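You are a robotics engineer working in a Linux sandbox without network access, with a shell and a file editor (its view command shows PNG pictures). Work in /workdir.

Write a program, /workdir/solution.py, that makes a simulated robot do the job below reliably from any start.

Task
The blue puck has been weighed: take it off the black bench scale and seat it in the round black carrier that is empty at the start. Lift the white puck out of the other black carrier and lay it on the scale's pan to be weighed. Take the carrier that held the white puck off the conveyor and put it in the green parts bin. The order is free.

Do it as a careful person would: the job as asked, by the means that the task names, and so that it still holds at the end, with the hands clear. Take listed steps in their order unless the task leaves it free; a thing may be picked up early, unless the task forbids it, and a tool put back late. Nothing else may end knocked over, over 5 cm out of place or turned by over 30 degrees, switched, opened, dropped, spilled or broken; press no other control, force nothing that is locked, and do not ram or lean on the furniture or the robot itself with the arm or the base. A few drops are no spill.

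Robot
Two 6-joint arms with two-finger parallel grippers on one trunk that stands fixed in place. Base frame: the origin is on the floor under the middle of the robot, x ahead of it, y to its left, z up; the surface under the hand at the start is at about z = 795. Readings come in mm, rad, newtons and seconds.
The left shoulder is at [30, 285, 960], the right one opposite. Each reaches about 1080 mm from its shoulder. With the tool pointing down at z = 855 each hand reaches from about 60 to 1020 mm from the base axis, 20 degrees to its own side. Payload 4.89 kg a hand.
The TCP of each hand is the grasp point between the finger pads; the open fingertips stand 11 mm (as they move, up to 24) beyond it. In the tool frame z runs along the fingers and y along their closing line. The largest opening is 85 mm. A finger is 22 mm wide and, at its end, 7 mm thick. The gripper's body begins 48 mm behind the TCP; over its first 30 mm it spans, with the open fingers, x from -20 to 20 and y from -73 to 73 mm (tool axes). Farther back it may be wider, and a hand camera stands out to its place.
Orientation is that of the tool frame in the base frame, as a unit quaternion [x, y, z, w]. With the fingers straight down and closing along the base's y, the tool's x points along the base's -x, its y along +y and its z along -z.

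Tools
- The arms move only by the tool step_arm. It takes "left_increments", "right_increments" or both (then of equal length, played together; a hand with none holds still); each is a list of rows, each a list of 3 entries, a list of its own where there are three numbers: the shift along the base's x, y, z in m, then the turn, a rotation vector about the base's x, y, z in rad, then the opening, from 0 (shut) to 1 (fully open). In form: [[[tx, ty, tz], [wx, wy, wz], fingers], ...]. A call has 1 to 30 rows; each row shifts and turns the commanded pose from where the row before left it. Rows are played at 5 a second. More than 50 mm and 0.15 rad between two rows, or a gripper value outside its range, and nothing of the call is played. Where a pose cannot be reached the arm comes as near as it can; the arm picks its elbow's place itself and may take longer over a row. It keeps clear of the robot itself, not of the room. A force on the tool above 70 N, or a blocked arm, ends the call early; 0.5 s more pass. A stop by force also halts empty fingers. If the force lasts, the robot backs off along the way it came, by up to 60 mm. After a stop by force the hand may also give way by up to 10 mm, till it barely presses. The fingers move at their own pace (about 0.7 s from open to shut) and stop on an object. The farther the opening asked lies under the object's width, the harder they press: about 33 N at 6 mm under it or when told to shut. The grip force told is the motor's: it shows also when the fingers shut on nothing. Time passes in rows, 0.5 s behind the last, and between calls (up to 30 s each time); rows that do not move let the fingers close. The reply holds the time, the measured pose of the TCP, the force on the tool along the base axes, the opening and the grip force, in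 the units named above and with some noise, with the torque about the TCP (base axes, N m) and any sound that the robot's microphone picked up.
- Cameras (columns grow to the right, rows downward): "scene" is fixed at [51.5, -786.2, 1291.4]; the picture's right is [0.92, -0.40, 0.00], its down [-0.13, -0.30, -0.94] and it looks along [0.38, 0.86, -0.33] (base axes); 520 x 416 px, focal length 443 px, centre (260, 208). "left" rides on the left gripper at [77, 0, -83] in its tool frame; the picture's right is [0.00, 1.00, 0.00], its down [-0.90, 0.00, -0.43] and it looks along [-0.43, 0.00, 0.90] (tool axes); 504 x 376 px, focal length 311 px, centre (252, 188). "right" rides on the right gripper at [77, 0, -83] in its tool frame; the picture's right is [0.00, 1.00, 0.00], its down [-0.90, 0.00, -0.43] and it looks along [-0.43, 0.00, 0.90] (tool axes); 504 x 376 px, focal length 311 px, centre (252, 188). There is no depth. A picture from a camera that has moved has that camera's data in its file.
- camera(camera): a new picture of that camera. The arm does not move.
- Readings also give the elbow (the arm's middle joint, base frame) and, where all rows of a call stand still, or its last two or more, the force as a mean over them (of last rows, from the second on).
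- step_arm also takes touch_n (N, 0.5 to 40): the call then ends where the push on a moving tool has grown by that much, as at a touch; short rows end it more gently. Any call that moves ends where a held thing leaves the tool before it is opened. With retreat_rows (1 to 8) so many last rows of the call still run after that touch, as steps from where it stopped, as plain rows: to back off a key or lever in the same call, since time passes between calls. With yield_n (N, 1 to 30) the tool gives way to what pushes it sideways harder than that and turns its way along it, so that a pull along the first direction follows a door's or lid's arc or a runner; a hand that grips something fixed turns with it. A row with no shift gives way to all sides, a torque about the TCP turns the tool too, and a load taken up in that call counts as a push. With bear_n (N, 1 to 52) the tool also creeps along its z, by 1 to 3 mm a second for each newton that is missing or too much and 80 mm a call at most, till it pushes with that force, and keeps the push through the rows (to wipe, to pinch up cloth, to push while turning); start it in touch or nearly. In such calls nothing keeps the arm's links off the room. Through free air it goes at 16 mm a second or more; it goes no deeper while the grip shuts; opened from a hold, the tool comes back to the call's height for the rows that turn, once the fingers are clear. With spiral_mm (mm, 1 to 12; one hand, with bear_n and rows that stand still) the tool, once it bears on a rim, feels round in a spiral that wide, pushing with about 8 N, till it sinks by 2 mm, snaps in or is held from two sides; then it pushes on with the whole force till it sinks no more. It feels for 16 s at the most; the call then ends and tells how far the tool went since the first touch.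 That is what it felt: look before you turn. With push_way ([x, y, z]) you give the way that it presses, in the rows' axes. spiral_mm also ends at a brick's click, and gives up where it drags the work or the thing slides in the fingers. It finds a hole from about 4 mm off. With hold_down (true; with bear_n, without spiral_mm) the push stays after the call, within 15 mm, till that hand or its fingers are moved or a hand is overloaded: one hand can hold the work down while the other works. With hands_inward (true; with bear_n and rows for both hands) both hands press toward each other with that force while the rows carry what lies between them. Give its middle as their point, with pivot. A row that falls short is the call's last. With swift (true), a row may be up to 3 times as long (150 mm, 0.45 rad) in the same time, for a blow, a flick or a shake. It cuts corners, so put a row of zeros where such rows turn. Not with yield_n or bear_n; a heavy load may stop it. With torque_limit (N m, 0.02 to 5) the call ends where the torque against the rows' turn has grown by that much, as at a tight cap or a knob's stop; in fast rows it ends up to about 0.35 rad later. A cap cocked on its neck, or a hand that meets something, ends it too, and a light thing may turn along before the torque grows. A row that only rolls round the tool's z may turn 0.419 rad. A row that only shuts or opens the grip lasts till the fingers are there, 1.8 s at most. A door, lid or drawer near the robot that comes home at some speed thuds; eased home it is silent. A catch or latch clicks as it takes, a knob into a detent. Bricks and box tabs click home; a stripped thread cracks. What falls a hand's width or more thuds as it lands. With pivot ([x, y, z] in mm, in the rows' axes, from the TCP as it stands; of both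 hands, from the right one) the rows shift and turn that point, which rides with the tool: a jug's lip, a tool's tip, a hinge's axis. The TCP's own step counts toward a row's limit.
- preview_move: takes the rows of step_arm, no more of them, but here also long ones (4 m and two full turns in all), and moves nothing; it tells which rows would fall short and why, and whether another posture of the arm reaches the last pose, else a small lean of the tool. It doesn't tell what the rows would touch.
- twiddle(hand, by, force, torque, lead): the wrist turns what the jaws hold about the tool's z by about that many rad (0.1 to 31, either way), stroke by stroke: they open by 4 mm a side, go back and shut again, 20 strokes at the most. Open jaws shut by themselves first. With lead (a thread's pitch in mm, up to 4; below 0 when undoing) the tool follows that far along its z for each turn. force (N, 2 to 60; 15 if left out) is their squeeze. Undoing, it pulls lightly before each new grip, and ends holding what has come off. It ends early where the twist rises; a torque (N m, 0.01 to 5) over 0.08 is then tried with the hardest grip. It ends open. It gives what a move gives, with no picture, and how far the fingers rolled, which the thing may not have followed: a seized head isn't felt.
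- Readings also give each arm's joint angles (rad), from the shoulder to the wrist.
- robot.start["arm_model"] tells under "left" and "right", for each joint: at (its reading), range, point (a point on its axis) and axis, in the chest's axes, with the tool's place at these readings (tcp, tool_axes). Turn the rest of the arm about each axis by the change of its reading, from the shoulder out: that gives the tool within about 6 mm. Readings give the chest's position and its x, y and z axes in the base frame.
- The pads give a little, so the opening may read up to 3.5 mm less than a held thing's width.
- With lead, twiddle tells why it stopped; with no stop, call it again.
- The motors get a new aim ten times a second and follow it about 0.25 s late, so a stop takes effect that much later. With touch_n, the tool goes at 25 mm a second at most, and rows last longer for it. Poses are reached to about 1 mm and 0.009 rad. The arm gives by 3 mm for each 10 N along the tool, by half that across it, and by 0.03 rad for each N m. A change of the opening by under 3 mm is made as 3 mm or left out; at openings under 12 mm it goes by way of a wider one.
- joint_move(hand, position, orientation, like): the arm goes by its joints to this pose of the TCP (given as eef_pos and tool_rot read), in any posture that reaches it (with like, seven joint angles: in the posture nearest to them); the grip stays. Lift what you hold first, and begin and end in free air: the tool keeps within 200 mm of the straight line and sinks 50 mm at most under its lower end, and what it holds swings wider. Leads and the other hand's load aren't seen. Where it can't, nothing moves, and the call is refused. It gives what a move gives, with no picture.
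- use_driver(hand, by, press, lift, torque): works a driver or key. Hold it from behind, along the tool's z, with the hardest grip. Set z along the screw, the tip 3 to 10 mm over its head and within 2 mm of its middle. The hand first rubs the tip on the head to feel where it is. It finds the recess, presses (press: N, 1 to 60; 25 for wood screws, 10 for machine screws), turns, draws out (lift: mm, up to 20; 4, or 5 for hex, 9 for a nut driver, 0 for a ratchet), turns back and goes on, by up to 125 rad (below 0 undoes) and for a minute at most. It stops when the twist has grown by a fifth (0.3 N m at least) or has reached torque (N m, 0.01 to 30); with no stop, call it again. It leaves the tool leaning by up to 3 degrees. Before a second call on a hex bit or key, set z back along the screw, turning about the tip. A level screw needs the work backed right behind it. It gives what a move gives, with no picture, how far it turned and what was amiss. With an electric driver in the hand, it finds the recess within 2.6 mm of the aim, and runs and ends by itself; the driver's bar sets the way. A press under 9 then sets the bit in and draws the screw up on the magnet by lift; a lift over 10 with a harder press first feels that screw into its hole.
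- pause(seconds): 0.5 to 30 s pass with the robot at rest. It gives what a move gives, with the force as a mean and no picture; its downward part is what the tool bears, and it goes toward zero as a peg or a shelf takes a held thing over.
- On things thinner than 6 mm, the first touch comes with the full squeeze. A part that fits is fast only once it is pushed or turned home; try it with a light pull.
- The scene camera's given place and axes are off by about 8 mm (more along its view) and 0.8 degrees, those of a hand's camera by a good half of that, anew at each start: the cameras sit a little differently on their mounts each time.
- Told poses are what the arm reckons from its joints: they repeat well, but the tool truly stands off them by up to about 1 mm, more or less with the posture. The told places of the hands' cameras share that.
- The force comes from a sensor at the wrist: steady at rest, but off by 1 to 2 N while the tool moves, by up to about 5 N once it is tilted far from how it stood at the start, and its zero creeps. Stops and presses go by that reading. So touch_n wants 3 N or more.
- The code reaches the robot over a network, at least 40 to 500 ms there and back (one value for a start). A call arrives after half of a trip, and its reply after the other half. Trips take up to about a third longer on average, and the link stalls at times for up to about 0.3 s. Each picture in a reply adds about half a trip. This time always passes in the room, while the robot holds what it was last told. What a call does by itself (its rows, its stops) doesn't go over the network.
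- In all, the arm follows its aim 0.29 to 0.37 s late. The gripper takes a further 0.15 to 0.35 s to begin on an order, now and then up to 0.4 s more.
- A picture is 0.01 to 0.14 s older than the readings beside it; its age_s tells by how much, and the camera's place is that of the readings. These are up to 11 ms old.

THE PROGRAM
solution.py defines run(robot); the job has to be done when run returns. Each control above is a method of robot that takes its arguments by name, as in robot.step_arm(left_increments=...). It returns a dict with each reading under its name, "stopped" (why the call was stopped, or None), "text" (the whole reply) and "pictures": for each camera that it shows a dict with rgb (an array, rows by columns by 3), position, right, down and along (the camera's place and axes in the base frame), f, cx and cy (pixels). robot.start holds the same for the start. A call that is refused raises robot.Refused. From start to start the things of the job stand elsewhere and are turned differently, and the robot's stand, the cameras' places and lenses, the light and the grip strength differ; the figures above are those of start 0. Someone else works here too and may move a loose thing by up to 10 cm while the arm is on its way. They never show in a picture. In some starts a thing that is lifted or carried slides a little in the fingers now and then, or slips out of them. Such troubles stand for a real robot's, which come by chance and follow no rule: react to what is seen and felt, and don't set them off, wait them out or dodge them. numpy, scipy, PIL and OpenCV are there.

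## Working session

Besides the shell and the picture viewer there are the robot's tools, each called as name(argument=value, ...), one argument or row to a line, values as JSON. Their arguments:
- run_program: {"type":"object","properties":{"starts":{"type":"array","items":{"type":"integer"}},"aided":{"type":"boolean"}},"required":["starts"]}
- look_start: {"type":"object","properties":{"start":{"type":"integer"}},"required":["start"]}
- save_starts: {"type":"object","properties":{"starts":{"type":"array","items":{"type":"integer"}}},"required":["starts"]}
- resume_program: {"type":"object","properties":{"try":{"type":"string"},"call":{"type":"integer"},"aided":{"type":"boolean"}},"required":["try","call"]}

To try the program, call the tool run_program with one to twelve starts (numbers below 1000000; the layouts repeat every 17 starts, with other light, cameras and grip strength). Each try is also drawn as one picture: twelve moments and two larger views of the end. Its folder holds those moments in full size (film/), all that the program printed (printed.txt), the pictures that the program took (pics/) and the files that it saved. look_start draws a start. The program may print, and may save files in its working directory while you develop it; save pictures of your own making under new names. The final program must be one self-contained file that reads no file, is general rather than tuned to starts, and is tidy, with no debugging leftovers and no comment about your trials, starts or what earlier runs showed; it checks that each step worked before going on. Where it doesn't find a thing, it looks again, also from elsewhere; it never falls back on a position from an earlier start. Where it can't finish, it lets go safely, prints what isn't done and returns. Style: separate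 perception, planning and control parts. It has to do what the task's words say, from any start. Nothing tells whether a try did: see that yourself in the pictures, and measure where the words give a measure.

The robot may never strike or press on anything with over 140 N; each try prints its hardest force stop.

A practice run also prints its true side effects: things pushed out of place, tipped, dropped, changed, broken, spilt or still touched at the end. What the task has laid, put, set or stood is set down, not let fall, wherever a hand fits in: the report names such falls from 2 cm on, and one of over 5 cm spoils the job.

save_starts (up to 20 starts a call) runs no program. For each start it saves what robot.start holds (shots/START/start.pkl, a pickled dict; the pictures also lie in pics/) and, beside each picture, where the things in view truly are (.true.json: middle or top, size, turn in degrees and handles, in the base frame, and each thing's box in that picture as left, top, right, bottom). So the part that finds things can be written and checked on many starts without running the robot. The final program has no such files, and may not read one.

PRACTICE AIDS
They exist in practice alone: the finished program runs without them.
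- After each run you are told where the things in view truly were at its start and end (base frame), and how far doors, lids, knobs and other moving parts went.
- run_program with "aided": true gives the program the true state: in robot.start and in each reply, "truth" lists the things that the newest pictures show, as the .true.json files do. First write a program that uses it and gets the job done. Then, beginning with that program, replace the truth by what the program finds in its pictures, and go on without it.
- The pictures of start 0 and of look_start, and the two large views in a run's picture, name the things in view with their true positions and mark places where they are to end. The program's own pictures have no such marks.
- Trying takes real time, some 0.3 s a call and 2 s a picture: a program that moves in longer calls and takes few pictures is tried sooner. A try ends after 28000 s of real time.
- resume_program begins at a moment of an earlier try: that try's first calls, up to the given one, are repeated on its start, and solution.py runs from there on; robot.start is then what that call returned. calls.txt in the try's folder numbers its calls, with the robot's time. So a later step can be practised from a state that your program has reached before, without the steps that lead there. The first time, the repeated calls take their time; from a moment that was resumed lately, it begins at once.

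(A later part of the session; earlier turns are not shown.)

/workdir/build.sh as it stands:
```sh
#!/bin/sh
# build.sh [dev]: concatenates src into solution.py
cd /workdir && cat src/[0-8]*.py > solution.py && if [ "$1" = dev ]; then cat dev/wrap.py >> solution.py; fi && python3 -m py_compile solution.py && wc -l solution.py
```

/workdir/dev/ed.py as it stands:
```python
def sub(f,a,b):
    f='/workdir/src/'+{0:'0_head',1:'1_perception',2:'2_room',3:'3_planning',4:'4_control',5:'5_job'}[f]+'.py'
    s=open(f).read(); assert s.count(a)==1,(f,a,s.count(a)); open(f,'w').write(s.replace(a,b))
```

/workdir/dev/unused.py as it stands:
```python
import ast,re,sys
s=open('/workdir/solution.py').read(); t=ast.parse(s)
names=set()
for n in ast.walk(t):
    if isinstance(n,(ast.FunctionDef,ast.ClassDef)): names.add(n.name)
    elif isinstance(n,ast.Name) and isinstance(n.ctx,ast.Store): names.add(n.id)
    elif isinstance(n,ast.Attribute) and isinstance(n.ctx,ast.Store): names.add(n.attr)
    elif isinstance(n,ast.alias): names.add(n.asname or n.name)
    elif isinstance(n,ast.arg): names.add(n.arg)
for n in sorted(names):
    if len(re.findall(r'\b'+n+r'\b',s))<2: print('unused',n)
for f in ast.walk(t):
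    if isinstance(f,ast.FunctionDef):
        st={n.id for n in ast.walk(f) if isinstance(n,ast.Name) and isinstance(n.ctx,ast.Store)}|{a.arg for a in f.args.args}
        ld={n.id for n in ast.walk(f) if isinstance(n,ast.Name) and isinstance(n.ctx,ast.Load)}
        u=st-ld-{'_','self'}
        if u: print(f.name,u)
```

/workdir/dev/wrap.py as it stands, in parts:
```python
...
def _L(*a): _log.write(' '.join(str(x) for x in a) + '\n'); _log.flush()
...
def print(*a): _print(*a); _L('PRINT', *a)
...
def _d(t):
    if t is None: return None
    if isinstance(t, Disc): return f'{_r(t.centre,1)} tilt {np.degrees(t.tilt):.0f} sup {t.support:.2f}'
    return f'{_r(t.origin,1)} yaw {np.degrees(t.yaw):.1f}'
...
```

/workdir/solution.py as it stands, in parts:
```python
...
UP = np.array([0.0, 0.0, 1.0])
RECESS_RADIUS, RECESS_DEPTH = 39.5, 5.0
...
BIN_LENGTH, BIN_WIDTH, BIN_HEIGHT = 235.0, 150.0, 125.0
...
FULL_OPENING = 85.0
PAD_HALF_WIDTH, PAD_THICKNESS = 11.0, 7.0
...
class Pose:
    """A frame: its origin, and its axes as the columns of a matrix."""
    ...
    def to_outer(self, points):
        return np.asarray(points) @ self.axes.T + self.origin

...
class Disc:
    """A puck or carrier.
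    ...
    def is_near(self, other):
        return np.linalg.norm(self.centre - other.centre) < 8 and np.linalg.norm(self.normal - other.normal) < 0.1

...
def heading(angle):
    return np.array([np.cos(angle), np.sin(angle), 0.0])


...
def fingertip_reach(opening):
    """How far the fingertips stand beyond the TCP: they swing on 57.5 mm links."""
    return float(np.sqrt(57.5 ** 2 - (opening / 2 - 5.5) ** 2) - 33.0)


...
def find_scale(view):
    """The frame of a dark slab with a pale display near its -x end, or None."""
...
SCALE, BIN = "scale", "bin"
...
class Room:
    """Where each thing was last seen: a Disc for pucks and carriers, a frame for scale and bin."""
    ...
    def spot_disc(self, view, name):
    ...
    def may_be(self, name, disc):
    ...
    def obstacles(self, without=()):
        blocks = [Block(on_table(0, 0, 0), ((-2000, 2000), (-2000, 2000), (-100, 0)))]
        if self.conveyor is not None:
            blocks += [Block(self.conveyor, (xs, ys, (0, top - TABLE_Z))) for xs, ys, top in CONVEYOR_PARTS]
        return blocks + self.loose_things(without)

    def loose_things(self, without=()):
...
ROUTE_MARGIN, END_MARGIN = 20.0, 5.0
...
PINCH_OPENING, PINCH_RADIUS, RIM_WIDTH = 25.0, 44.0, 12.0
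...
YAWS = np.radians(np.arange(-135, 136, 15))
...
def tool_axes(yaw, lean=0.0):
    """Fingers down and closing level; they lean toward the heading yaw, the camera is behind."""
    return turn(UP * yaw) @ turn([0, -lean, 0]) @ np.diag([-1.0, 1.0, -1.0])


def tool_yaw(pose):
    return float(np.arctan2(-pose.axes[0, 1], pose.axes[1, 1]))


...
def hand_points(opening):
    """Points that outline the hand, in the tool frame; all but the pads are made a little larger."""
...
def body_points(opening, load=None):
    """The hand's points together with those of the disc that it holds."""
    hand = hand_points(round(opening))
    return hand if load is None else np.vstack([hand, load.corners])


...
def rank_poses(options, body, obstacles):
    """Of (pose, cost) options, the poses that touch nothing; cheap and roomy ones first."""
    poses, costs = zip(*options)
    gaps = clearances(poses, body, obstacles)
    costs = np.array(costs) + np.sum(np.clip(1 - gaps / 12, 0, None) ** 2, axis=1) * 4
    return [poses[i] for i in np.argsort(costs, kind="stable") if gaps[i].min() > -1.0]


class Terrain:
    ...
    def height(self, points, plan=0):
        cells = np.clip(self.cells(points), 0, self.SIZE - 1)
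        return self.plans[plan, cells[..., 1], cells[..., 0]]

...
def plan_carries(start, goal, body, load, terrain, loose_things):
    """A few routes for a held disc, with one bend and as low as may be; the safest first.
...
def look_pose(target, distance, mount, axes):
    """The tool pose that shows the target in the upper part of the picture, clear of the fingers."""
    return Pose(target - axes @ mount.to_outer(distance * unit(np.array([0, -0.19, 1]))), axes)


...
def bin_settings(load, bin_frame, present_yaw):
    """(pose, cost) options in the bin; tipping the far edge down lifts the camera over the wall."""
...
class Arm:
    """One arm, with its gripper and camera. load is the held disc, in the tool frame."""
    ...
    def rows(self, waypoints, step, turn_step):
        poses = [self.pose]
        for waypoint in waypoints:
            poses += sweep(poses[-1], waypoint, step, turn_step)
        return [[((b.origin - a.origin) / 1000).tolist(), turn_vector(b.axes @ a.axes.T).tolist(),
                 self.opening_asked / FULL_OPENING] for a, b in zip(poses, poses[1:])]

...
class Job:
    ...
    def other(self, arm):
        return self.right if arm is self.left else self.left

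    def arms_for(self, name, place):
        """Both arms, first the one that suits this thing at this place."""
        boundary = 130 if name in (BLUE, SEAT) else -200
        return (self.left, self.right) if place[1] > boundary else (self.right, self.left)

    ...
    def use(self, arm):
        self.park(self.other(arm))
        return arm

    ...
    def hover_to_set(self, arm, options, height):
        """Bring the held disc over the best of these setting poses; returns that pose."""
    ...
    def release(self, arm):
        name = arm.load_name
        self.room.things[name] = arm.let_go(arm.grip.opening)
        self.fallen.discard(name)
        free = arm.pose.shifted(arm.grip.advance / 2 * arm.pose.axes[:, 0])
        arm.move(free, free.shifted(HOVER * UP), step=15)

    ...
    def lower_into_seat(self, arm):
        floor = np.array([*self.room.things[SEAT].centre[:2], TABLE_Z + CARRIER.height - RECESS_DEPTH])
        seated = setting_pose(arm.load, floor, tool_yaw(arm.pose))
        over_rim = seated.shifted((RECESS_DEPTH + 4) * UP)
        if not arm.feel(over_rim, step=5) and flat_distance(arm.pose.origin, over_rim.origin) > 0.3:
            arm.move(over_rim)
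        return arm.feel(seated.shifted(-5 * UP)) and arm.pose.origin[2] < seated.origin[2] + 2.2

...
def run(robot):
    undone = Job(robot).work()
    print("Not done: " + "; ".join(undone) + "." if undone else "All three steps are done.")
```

```bash
cd /workdir/dev; cat > z.py <<'EOF'
from ed import sub
sub(0, "RECESS_RADIUS, RECESS_DEPTH = 39.5, 5.0\n", "RECESS_DEPTH = 5.0                           # of the hollow in a carrier that takes a puck\n")
sub(0, '''        return np.linalg.norm(self.centre - other.centre) < 8 and np.linalg.norm(self.normal - other.normal) < 0.1
''', '''        return (np.linalg.norm(self.centre - other.centre) < 8
                and np.linalg.norm(self.normal - other.normal) < 0.1)
''')
sub(3, '''    for side in (-1, 1):
        boxes += [((-PAD_HALF_WIDTH, PAD_HALF_WIDTH), side * np.array([half, half + PAD_THICKNESS]), (tip - 15, tip)),
                  ((-12, 12), side * np.array([half, half + 15]), (tip - 35, tip - 13)),
                  ((-18, 18), side * np.array([half, half + 32]), (-45, tip - 37))]
''', '''    finger = [(PAD_HALF_WIDTH, PAD_THICKNESS, (tip - 15, tip)),
              (12, 15, (tip - 35, tip - 13)),
              (18, 32, (-45, tip - 37))]
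    boxes += [((-x, x), (side * half, side * (half + thickness)), zs)
              for side in (-1, 1) for x, thickness, zs in finger]
''')
sub(3, '''        from_ends = np.minimum(*(np.linalg.norm((places - poses[i].origin)[..., :2], axis=-1) for i in (0, -1)))
        ground = self.height(places[..., None, :] + offsets, np.where(from_ends < 30, 1, 2)[..., None])
''', '''        from_ends = [np.linalg.norm((places - poses[i].origin)[..., :2], axis=-1) for i in (0, -1)]
        plans = np.where(np.minimum(*from_ends) < 30, 1, 2)
        ground = self.height(places[..., None, :] + offsets, plans[..., None])
''')
sub(3, '''    return [(look_pose(target, distance, mount, tool_axes(*angles)), order) for order, angles in enumerate(turns)]
''', '''    return [(look_pose(target, distance, mount, tool_axes(*angles)), order)
            for order, angles in enumerate(turns)]
''')
sub(3, '''        tip = side * PINCH_RADIUS * axes[:, 1] + (UP * 9 - heading(yaw) * 9 * np.sign(lean)) * abs(np.sin(lean))
''', '''        tip = side * PINCH_RADIUS * axes[:, 1] + 9 * (UP * abs(np.sin(lean)) - heading(yaw) * np.sin(lean))
''')
sub(3, '''    return [(frame @ Pose(UP * (fingertip_reach(FULL_OPENING) + 1.5) - short * heading(yaw), tool_axes(yaw)), abs(yaw))
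            for yaw in YAWS]
''', '''    height = fingertip_reach(FULL_OPENING) + 1.5
    return [(frame @ Pose(height * UP - short * heading(yaw), tool_axes(yaw)), abs(yaw)) for yaw in YAWS]
''')
sub(5, '''                routes = plan_carries(arm.pose, goal, body, arm.load, terrain, self.room.loose_things(without))
''', '''                loose_things = self.room.loose_things(without)
                routes = plan_carries(arm.pose, goal, body, arm.load, terrain, loose_things)
''')
sub(5, '''        disc = self.room.things[name]
        for grip, arm in product(self.grips[name], self.arms_for(name, disc.centre)):
            grasps = rank_poses(grip.grasps(disc), body_points(grip.opening), self.room.obstacles(without=[name]))
''', '''        disc, obstacles = self.room.things[name], self.room.obstacles(without=[name])
        for grip, arm in product(self.grips[name], self.arms_for(name, disc.centre)):
            grasps = rank_poses(grip.grasps(disc), body_points(grip.opening), obstacles)
''')
sub(5, '''            pose = self.hover_to_set(arm, bin_settings(load, expected, tool_yaw(arm.pose)), BIN_HEIGHT + ROUTE_MARGIN)
''', '''            options = bin_settings(load, expected, tool_yaw(arm.pose))
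            pose = self.hover_to_set(arm, options, BIN_HEIGHT + ROUTE_MARGIN)
''')
sub(5, '''            if abs(room.things[BIN].to_outer(ends) - expected.to_outer(ends)).max() < 6 and arm.load.is_near(load):
''', '''            shift = abs(room.things[BIN].to_outer(ends) - expected.to_outer(ends)).max()
            if shift < 6 and arm.load.is_near(load):
''')
sub(5, '''class Job:
    def __init__(self, robot):
        self.robot = robot
        self.left, self.right = Arm(robot, "left"), Arm(robot, "right")
        self.room = Room()
        self.parked = set()
        self.fallen = set()
''', '''class Job:
    """Ties perception, planning and control together; one arm works while the other is parked."""

    def __init__(self, robot):
        self.robot = robot
        self.left, self.right = Arm(robot, "left"), Arm(robot, "right")
        self.room = Room()
        self.parked = set()
        self.fallen = set()      # names of discs that slipped and have not been set down since
''')
sub(5, '''    def use(self, arm):
        self.park''', '''    def use(self, arm):
        """The arm, once the other one has made way."""
        self.park''')
sub(5, '''    def release(self, arm):
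''', '''    def release(self, arm):
        """Let go of a disc that rests, and draw the fingers clear of it."""
''')
sub(5, '''    def lower_into_seat(self, arm):
''', '''    def lower_into_seat(self, arm):
        """Lower the puck until it touches; returns whether it got down to the floor of the recess."""
''')
sub(2, '''    def spot_disc(self, view, name):
''', '''    def spot_disc(self, view, name):
        """The disc, sought first where it was and then all over the picture; or None."""
''')
sub(2, '''    def may_be(self, name, disc):
''', '''    def may_be(self, name, disc):
        """Whether the named thing could lie where this disc was seen."""
''')
sub(4, '''    def rows(self, waypoints, step, turn_step):
''', '''    def rows(self, waypoints, step, turn_step):
        """Rows that lead through the waypoints, each at most step long and turning by turn_step."""
''')
EOF
python3 z.py; cd ..; ./build.sh; awk '{ if (length($0) > 110) print FILENAME": "FNR": "$0 }' src/*.py; python3 dev/unused.py
python3 - <<'EOF'
import importlib.util, numpy as np, subprocess
def load(p,n):
    s=importlib.util.spec_from_file_location(n,p); m=importlib.util.module_from_spec(s); import sys; sys.modules[n]=m; s.loader.exec_module(m); return m
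subprocess.run('cat dev/src_v3/[0-8]*.py > /tmp/old.py',shell=True)
a=load('/tmp/old.py','old'); b=load('solution.py','new')
for o in (11,25,76,85):
    pa,pb=a.hand_points(o),b.hand_points(o)
    print(o,pa.shape,pb.shape,np.abs(pa-pb).max())
for f in ('rim_pinches','flank_grasps','puck_grasps'):
    ga=getattr(a,f)(a.Disc(a.CARRIER,np.array([800,100,951.]),a.UP)); gb=getattr(b,f)(b.Disc(b.CARRIER,np.array([800,100,951.]),b.UP))
    print(f,max(np.abs(x[0].origin-y[0].origin).max()+abs(x[1]-y[1]) for x,y in zip(ga,gb)))
EOF
./build.sh dev
```

```text
1437 solution.py
unused __matmul__
unused run
11 (1408, 3) (1408, 3) 0.0
25 (1408, 3) (1408, 3) 0.0
76 (1396, 3) (1396, 3) 0.0
85 (1404, 3) (1404, 3) 0.0
rim_pinches 0.0
flank_grasps 0.0
puck_grasps 0.0
1490 solution.py
```

```bash
cd /workdir; ./build.sh dev; cat >> solution.py <<'EOF'
_ws = Job.watch_scale
_miss = [3]
def _ws2(s, arm):
    real = s.room.spot
    def fake(v, n):
        if _miss[0] > 0:
            _miss[0] -= 1; _L('   forced miss; would be', _d(find_scale(v))); return False
        return real(v, n)
    s.room.spot = fake
    try: return _ws(s, arm)
    finally: del s.room.spot
Job.watch_scale = _ws2
EOF
```

```text
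1490 solution.py
```

run_program(
  starts=[33],
  aided=true,
)

```text
start 33: the program ran to its end; ended at 171 s after 135 calls; force stops 0; side effects: none; picture: runs/025_start33/film.png
truly, at the start (base frame, mm): puck middle [488.0, -135.0, 822.0], turned -90.0 degrees; carrier top [423.0, -389.0, 803.0], turned 54.0 degrees; puck middle [796.0, 114.0, 963.0], turned -90.0 degrees; bench scale pan top [488.0, -135.0, 813.0], turned -90.0 degrees; puck carrier middle [796.0, 114.0, 952.0], turned -90.0 degrees; start button middle [689.0, -355.0, 874.0], slid to -0.0 (shut 0.0, open 4.0); parts bin middle [304.0, 110.0, 857.0], turned -143.0 degrees; bench scale tare button middle [384.0, -190.0, 814.0], slid to -0.0 (shut 0.0, open 2.0); stop button middle [689.0, -417.0, 874.0], slid to -0.0 (shut 0.0, open 4.0); bench scale middle [470.0, -135.0, 804.0], turned -90.0 degrees; puck carrier middle [423.0, -389.0, 801.0], turned 54.0 degrees; reset button middle [689.0, -479.0, 874.0], slid to -0.0 (shut 0.0, open 4.0); direction switch middle [790.0, -370.0, 881.0], turned to -30.0 degrees (shut -30.0, open 30.0)
truly, at the end (base frame, mm): puck middle [422.0, -389.0, 812.0], turned -90.0 degrees; carrier top [423.0, -389.0, 803.0], turned 54.0 degrees; puck middle [492.0, -133.0, 822.0], turned -90.0 degrees; bench scale pan top [488.0, -135.0, 813.0], turned -90.0 degrees; puck carrier middle [325.0, 89.0, 805.0], turned -112.0 degrees; good bin top [304.0, 110.0, 799.0], turned -143.0 degrees; stop button middle [689.0, -417.0, 874.0], slid to -0.0 (shut 0.0, open 4.0); reset button middle [689.0, -479.0, 874.0], slid to -0.0 (shut 0.0, open 4.0); parts bin middle [304.0, 110.0, 857.0], turned -143.0 degrees; puck carrier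 middle [423.0, -389.0, 801.0], turned 54.0 degrees; start button middle [689.0, -355.0, 874.0], slid to -0.0 (shut 0.0, open 4.0); jog button middle [689.0, -541.0, 874.0], slid to -0.0 (shut 0.0, open 4.0); read button middle [689.0, -603.0, 874.0], slid to -0.0 (shut 0.0, open 4.0)
truly, parts that move: start button slides from 0 (shut) to 4 (open) mm: -0 at the start, -0 to -0 on the way, -0 at the end; bench scale tare button slides from 0 (shut) to 2 (open) mm: -0 at the start, -0 to -0 on the way, -0 at the end; stop button slides from 0 (shut) to 4 (open) mm: -0 at the start, -0 to -0 on the way, -0 at the end; reset button slides from 0 (shut) to 4 (open) mm: -0 at the start, -0 to -0 on the way, -0 at the end; direction switch turns from -30 (shut) to 30 (open) degrees: -30 at the start, -30 to -30 on the way, -30 at the end; jog button slides from 0 (shut) to 4 (open) mm: -0 at the start, -0 to -0 on the way, -0 at the end; read button slides from 0 (shut) to 4 (open) mm: -0 at the start, -0 to -0 on the way, -0 at the end; camera hold switch turns from -30 (shut) to 30 (open) degrees: -30 at the start, -30 to -30 on the way, -30 at the end
All three steps are done.
```

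```bash
cd /workdir; grep -n -B3 -A14 "forced miss" runs/025_start33/log.txt | cut -c1-150 | sed -n 1,26p; ./build.sh dev
```

```text
60-61 t72.6 left 2  [795.8, 114.1, 994.3] yaw 0 tip 0 F [0.5, 0.5, -1.3] o 76.0 
61-63 t79.9 left 22  [492.1, -133.3, 854.6] yaw 0 tip 0 F [0.2, 0.3, -1.7] o 76.0 
62-64 PIC 13 right [465.9, -430.0, 1210.2]  | puck[422, -389, 812] carrier[423, -389, 803] puck[492, -133, 843] K[796, 114, 952] S[470, -135, 804] K[4
63:   forced miss; would be [465.1, -123.3, 795.0] yaw 0.7
64-66 t82.2 right 2  [467.5, -369.2, 1250.0] yaw 90 tip 20 F [0.0, -1.5, -0.4] o 85.1 
65-67 PIC 14 right [466.4, -367.8, 1250.5]  | puck[422, -389, 812] carrier[423, -389, 803] puck[492, -133, 843] K[796, 114, 952] S[470, -135, 804] K[4
66:   forced miss; would be [465.5, -125.2, 795.0] yaw 0.9
67-69 t85.3 right 5  [333.1, -396.5, 1210.0] yaw 63 tip 29 F [-0.3, -0.9, 0.5] o 85.1 
68-70 PIC 15 right [332.7, -395.8, 1210.3]  | puck[422, -389, 812] carrier[423, -389, 803] puck[492, -134, 843] K[796, 114, 952] S[470, -135, 804] K[4
69:   forced miss; would be [470.6, -123.0, 795.0] yaw 1.3
70-72 t87.8 right 2  [361.1, -340.2, 1250.4] yaw 63 tip 20 F [-0.2, -1.2, 0.0] o 85.1 
71-73 PIC 16 right [360.3, -339.1, 1250.8]  | puck[422, -389, 812] carrier[423, -389, 803] puck[492, -133, 843] K[796, 114, 952] S[470, -135, 804] K[4
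72-   spot scale [470.3, -124.6, 795.0] yaw 1.0 1.7s
73-74 PIC 17 left [492.0, -133.2, 855.1] held [-0.6, -0.0, 12.5] tilt 0 sup 0.98 | puck[422, -389, 812] carrier[423, -389, 803] puck[492, -133, 843] K
74-75 t91.9 left 6 {'touch_n': 4.0} [491.8, -133.1, 834.2] yaw 0 tip 0 F [-0.1, 0.2, 0.4] o 76.0 stopped in row 6 (left hand): the force on the tool c
75-76 t93.2 left 1  [491.8, -133.1, 834.2] yaw 0 tip 0 F [0.0, -0.1, 0.0] o 85.1 
76-77 t94.8 left 4  [491.6, -132.7, 868.3] yaw 0 tip 0 F [0.6, 0.1, -0.5] o 85.1 
77-79 t96.7 right 5  [462.9, -424.4, 1210.3] yaw 90 tip 29 F [-0.7, -0.7, -0.5] o 85.1 
78-81 t98.5 left 4  [501.1, -133.4, 1022.0] yaw 0 tip 0 F [-0.1, 0.4, -0.8] o 85.1 
79-82 PIC 18 left [501.0, -133.5, 1022.4]  | puck[422, -389, 812] carrier[423, -389, 803] puck[492, -133, 822] K[796, 114, 952] S[470, -135, 804] K[42
80-   spot white puck [490.6, -133.0, 823.3] tilt 0 sup 1.00 0.0s
81-84 t100.3 left 2  [455.5, -124.5, 1090.8] yaw 0 tip 0 F [-0.1, 0.3, -0.5] o 85.1 
82-85 PIC 19 left [455.8, -124.4, 1091.0]  | puck[422, -389, 812] carrier[423, -389, 803] puck[492, -133, 822] K[796, 114, 952] S[470, -135, 804] bin[
83-   spot scale [468.4, -135.0, 795.0] yaw -0.0 0.4s
1490 solution.py
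```

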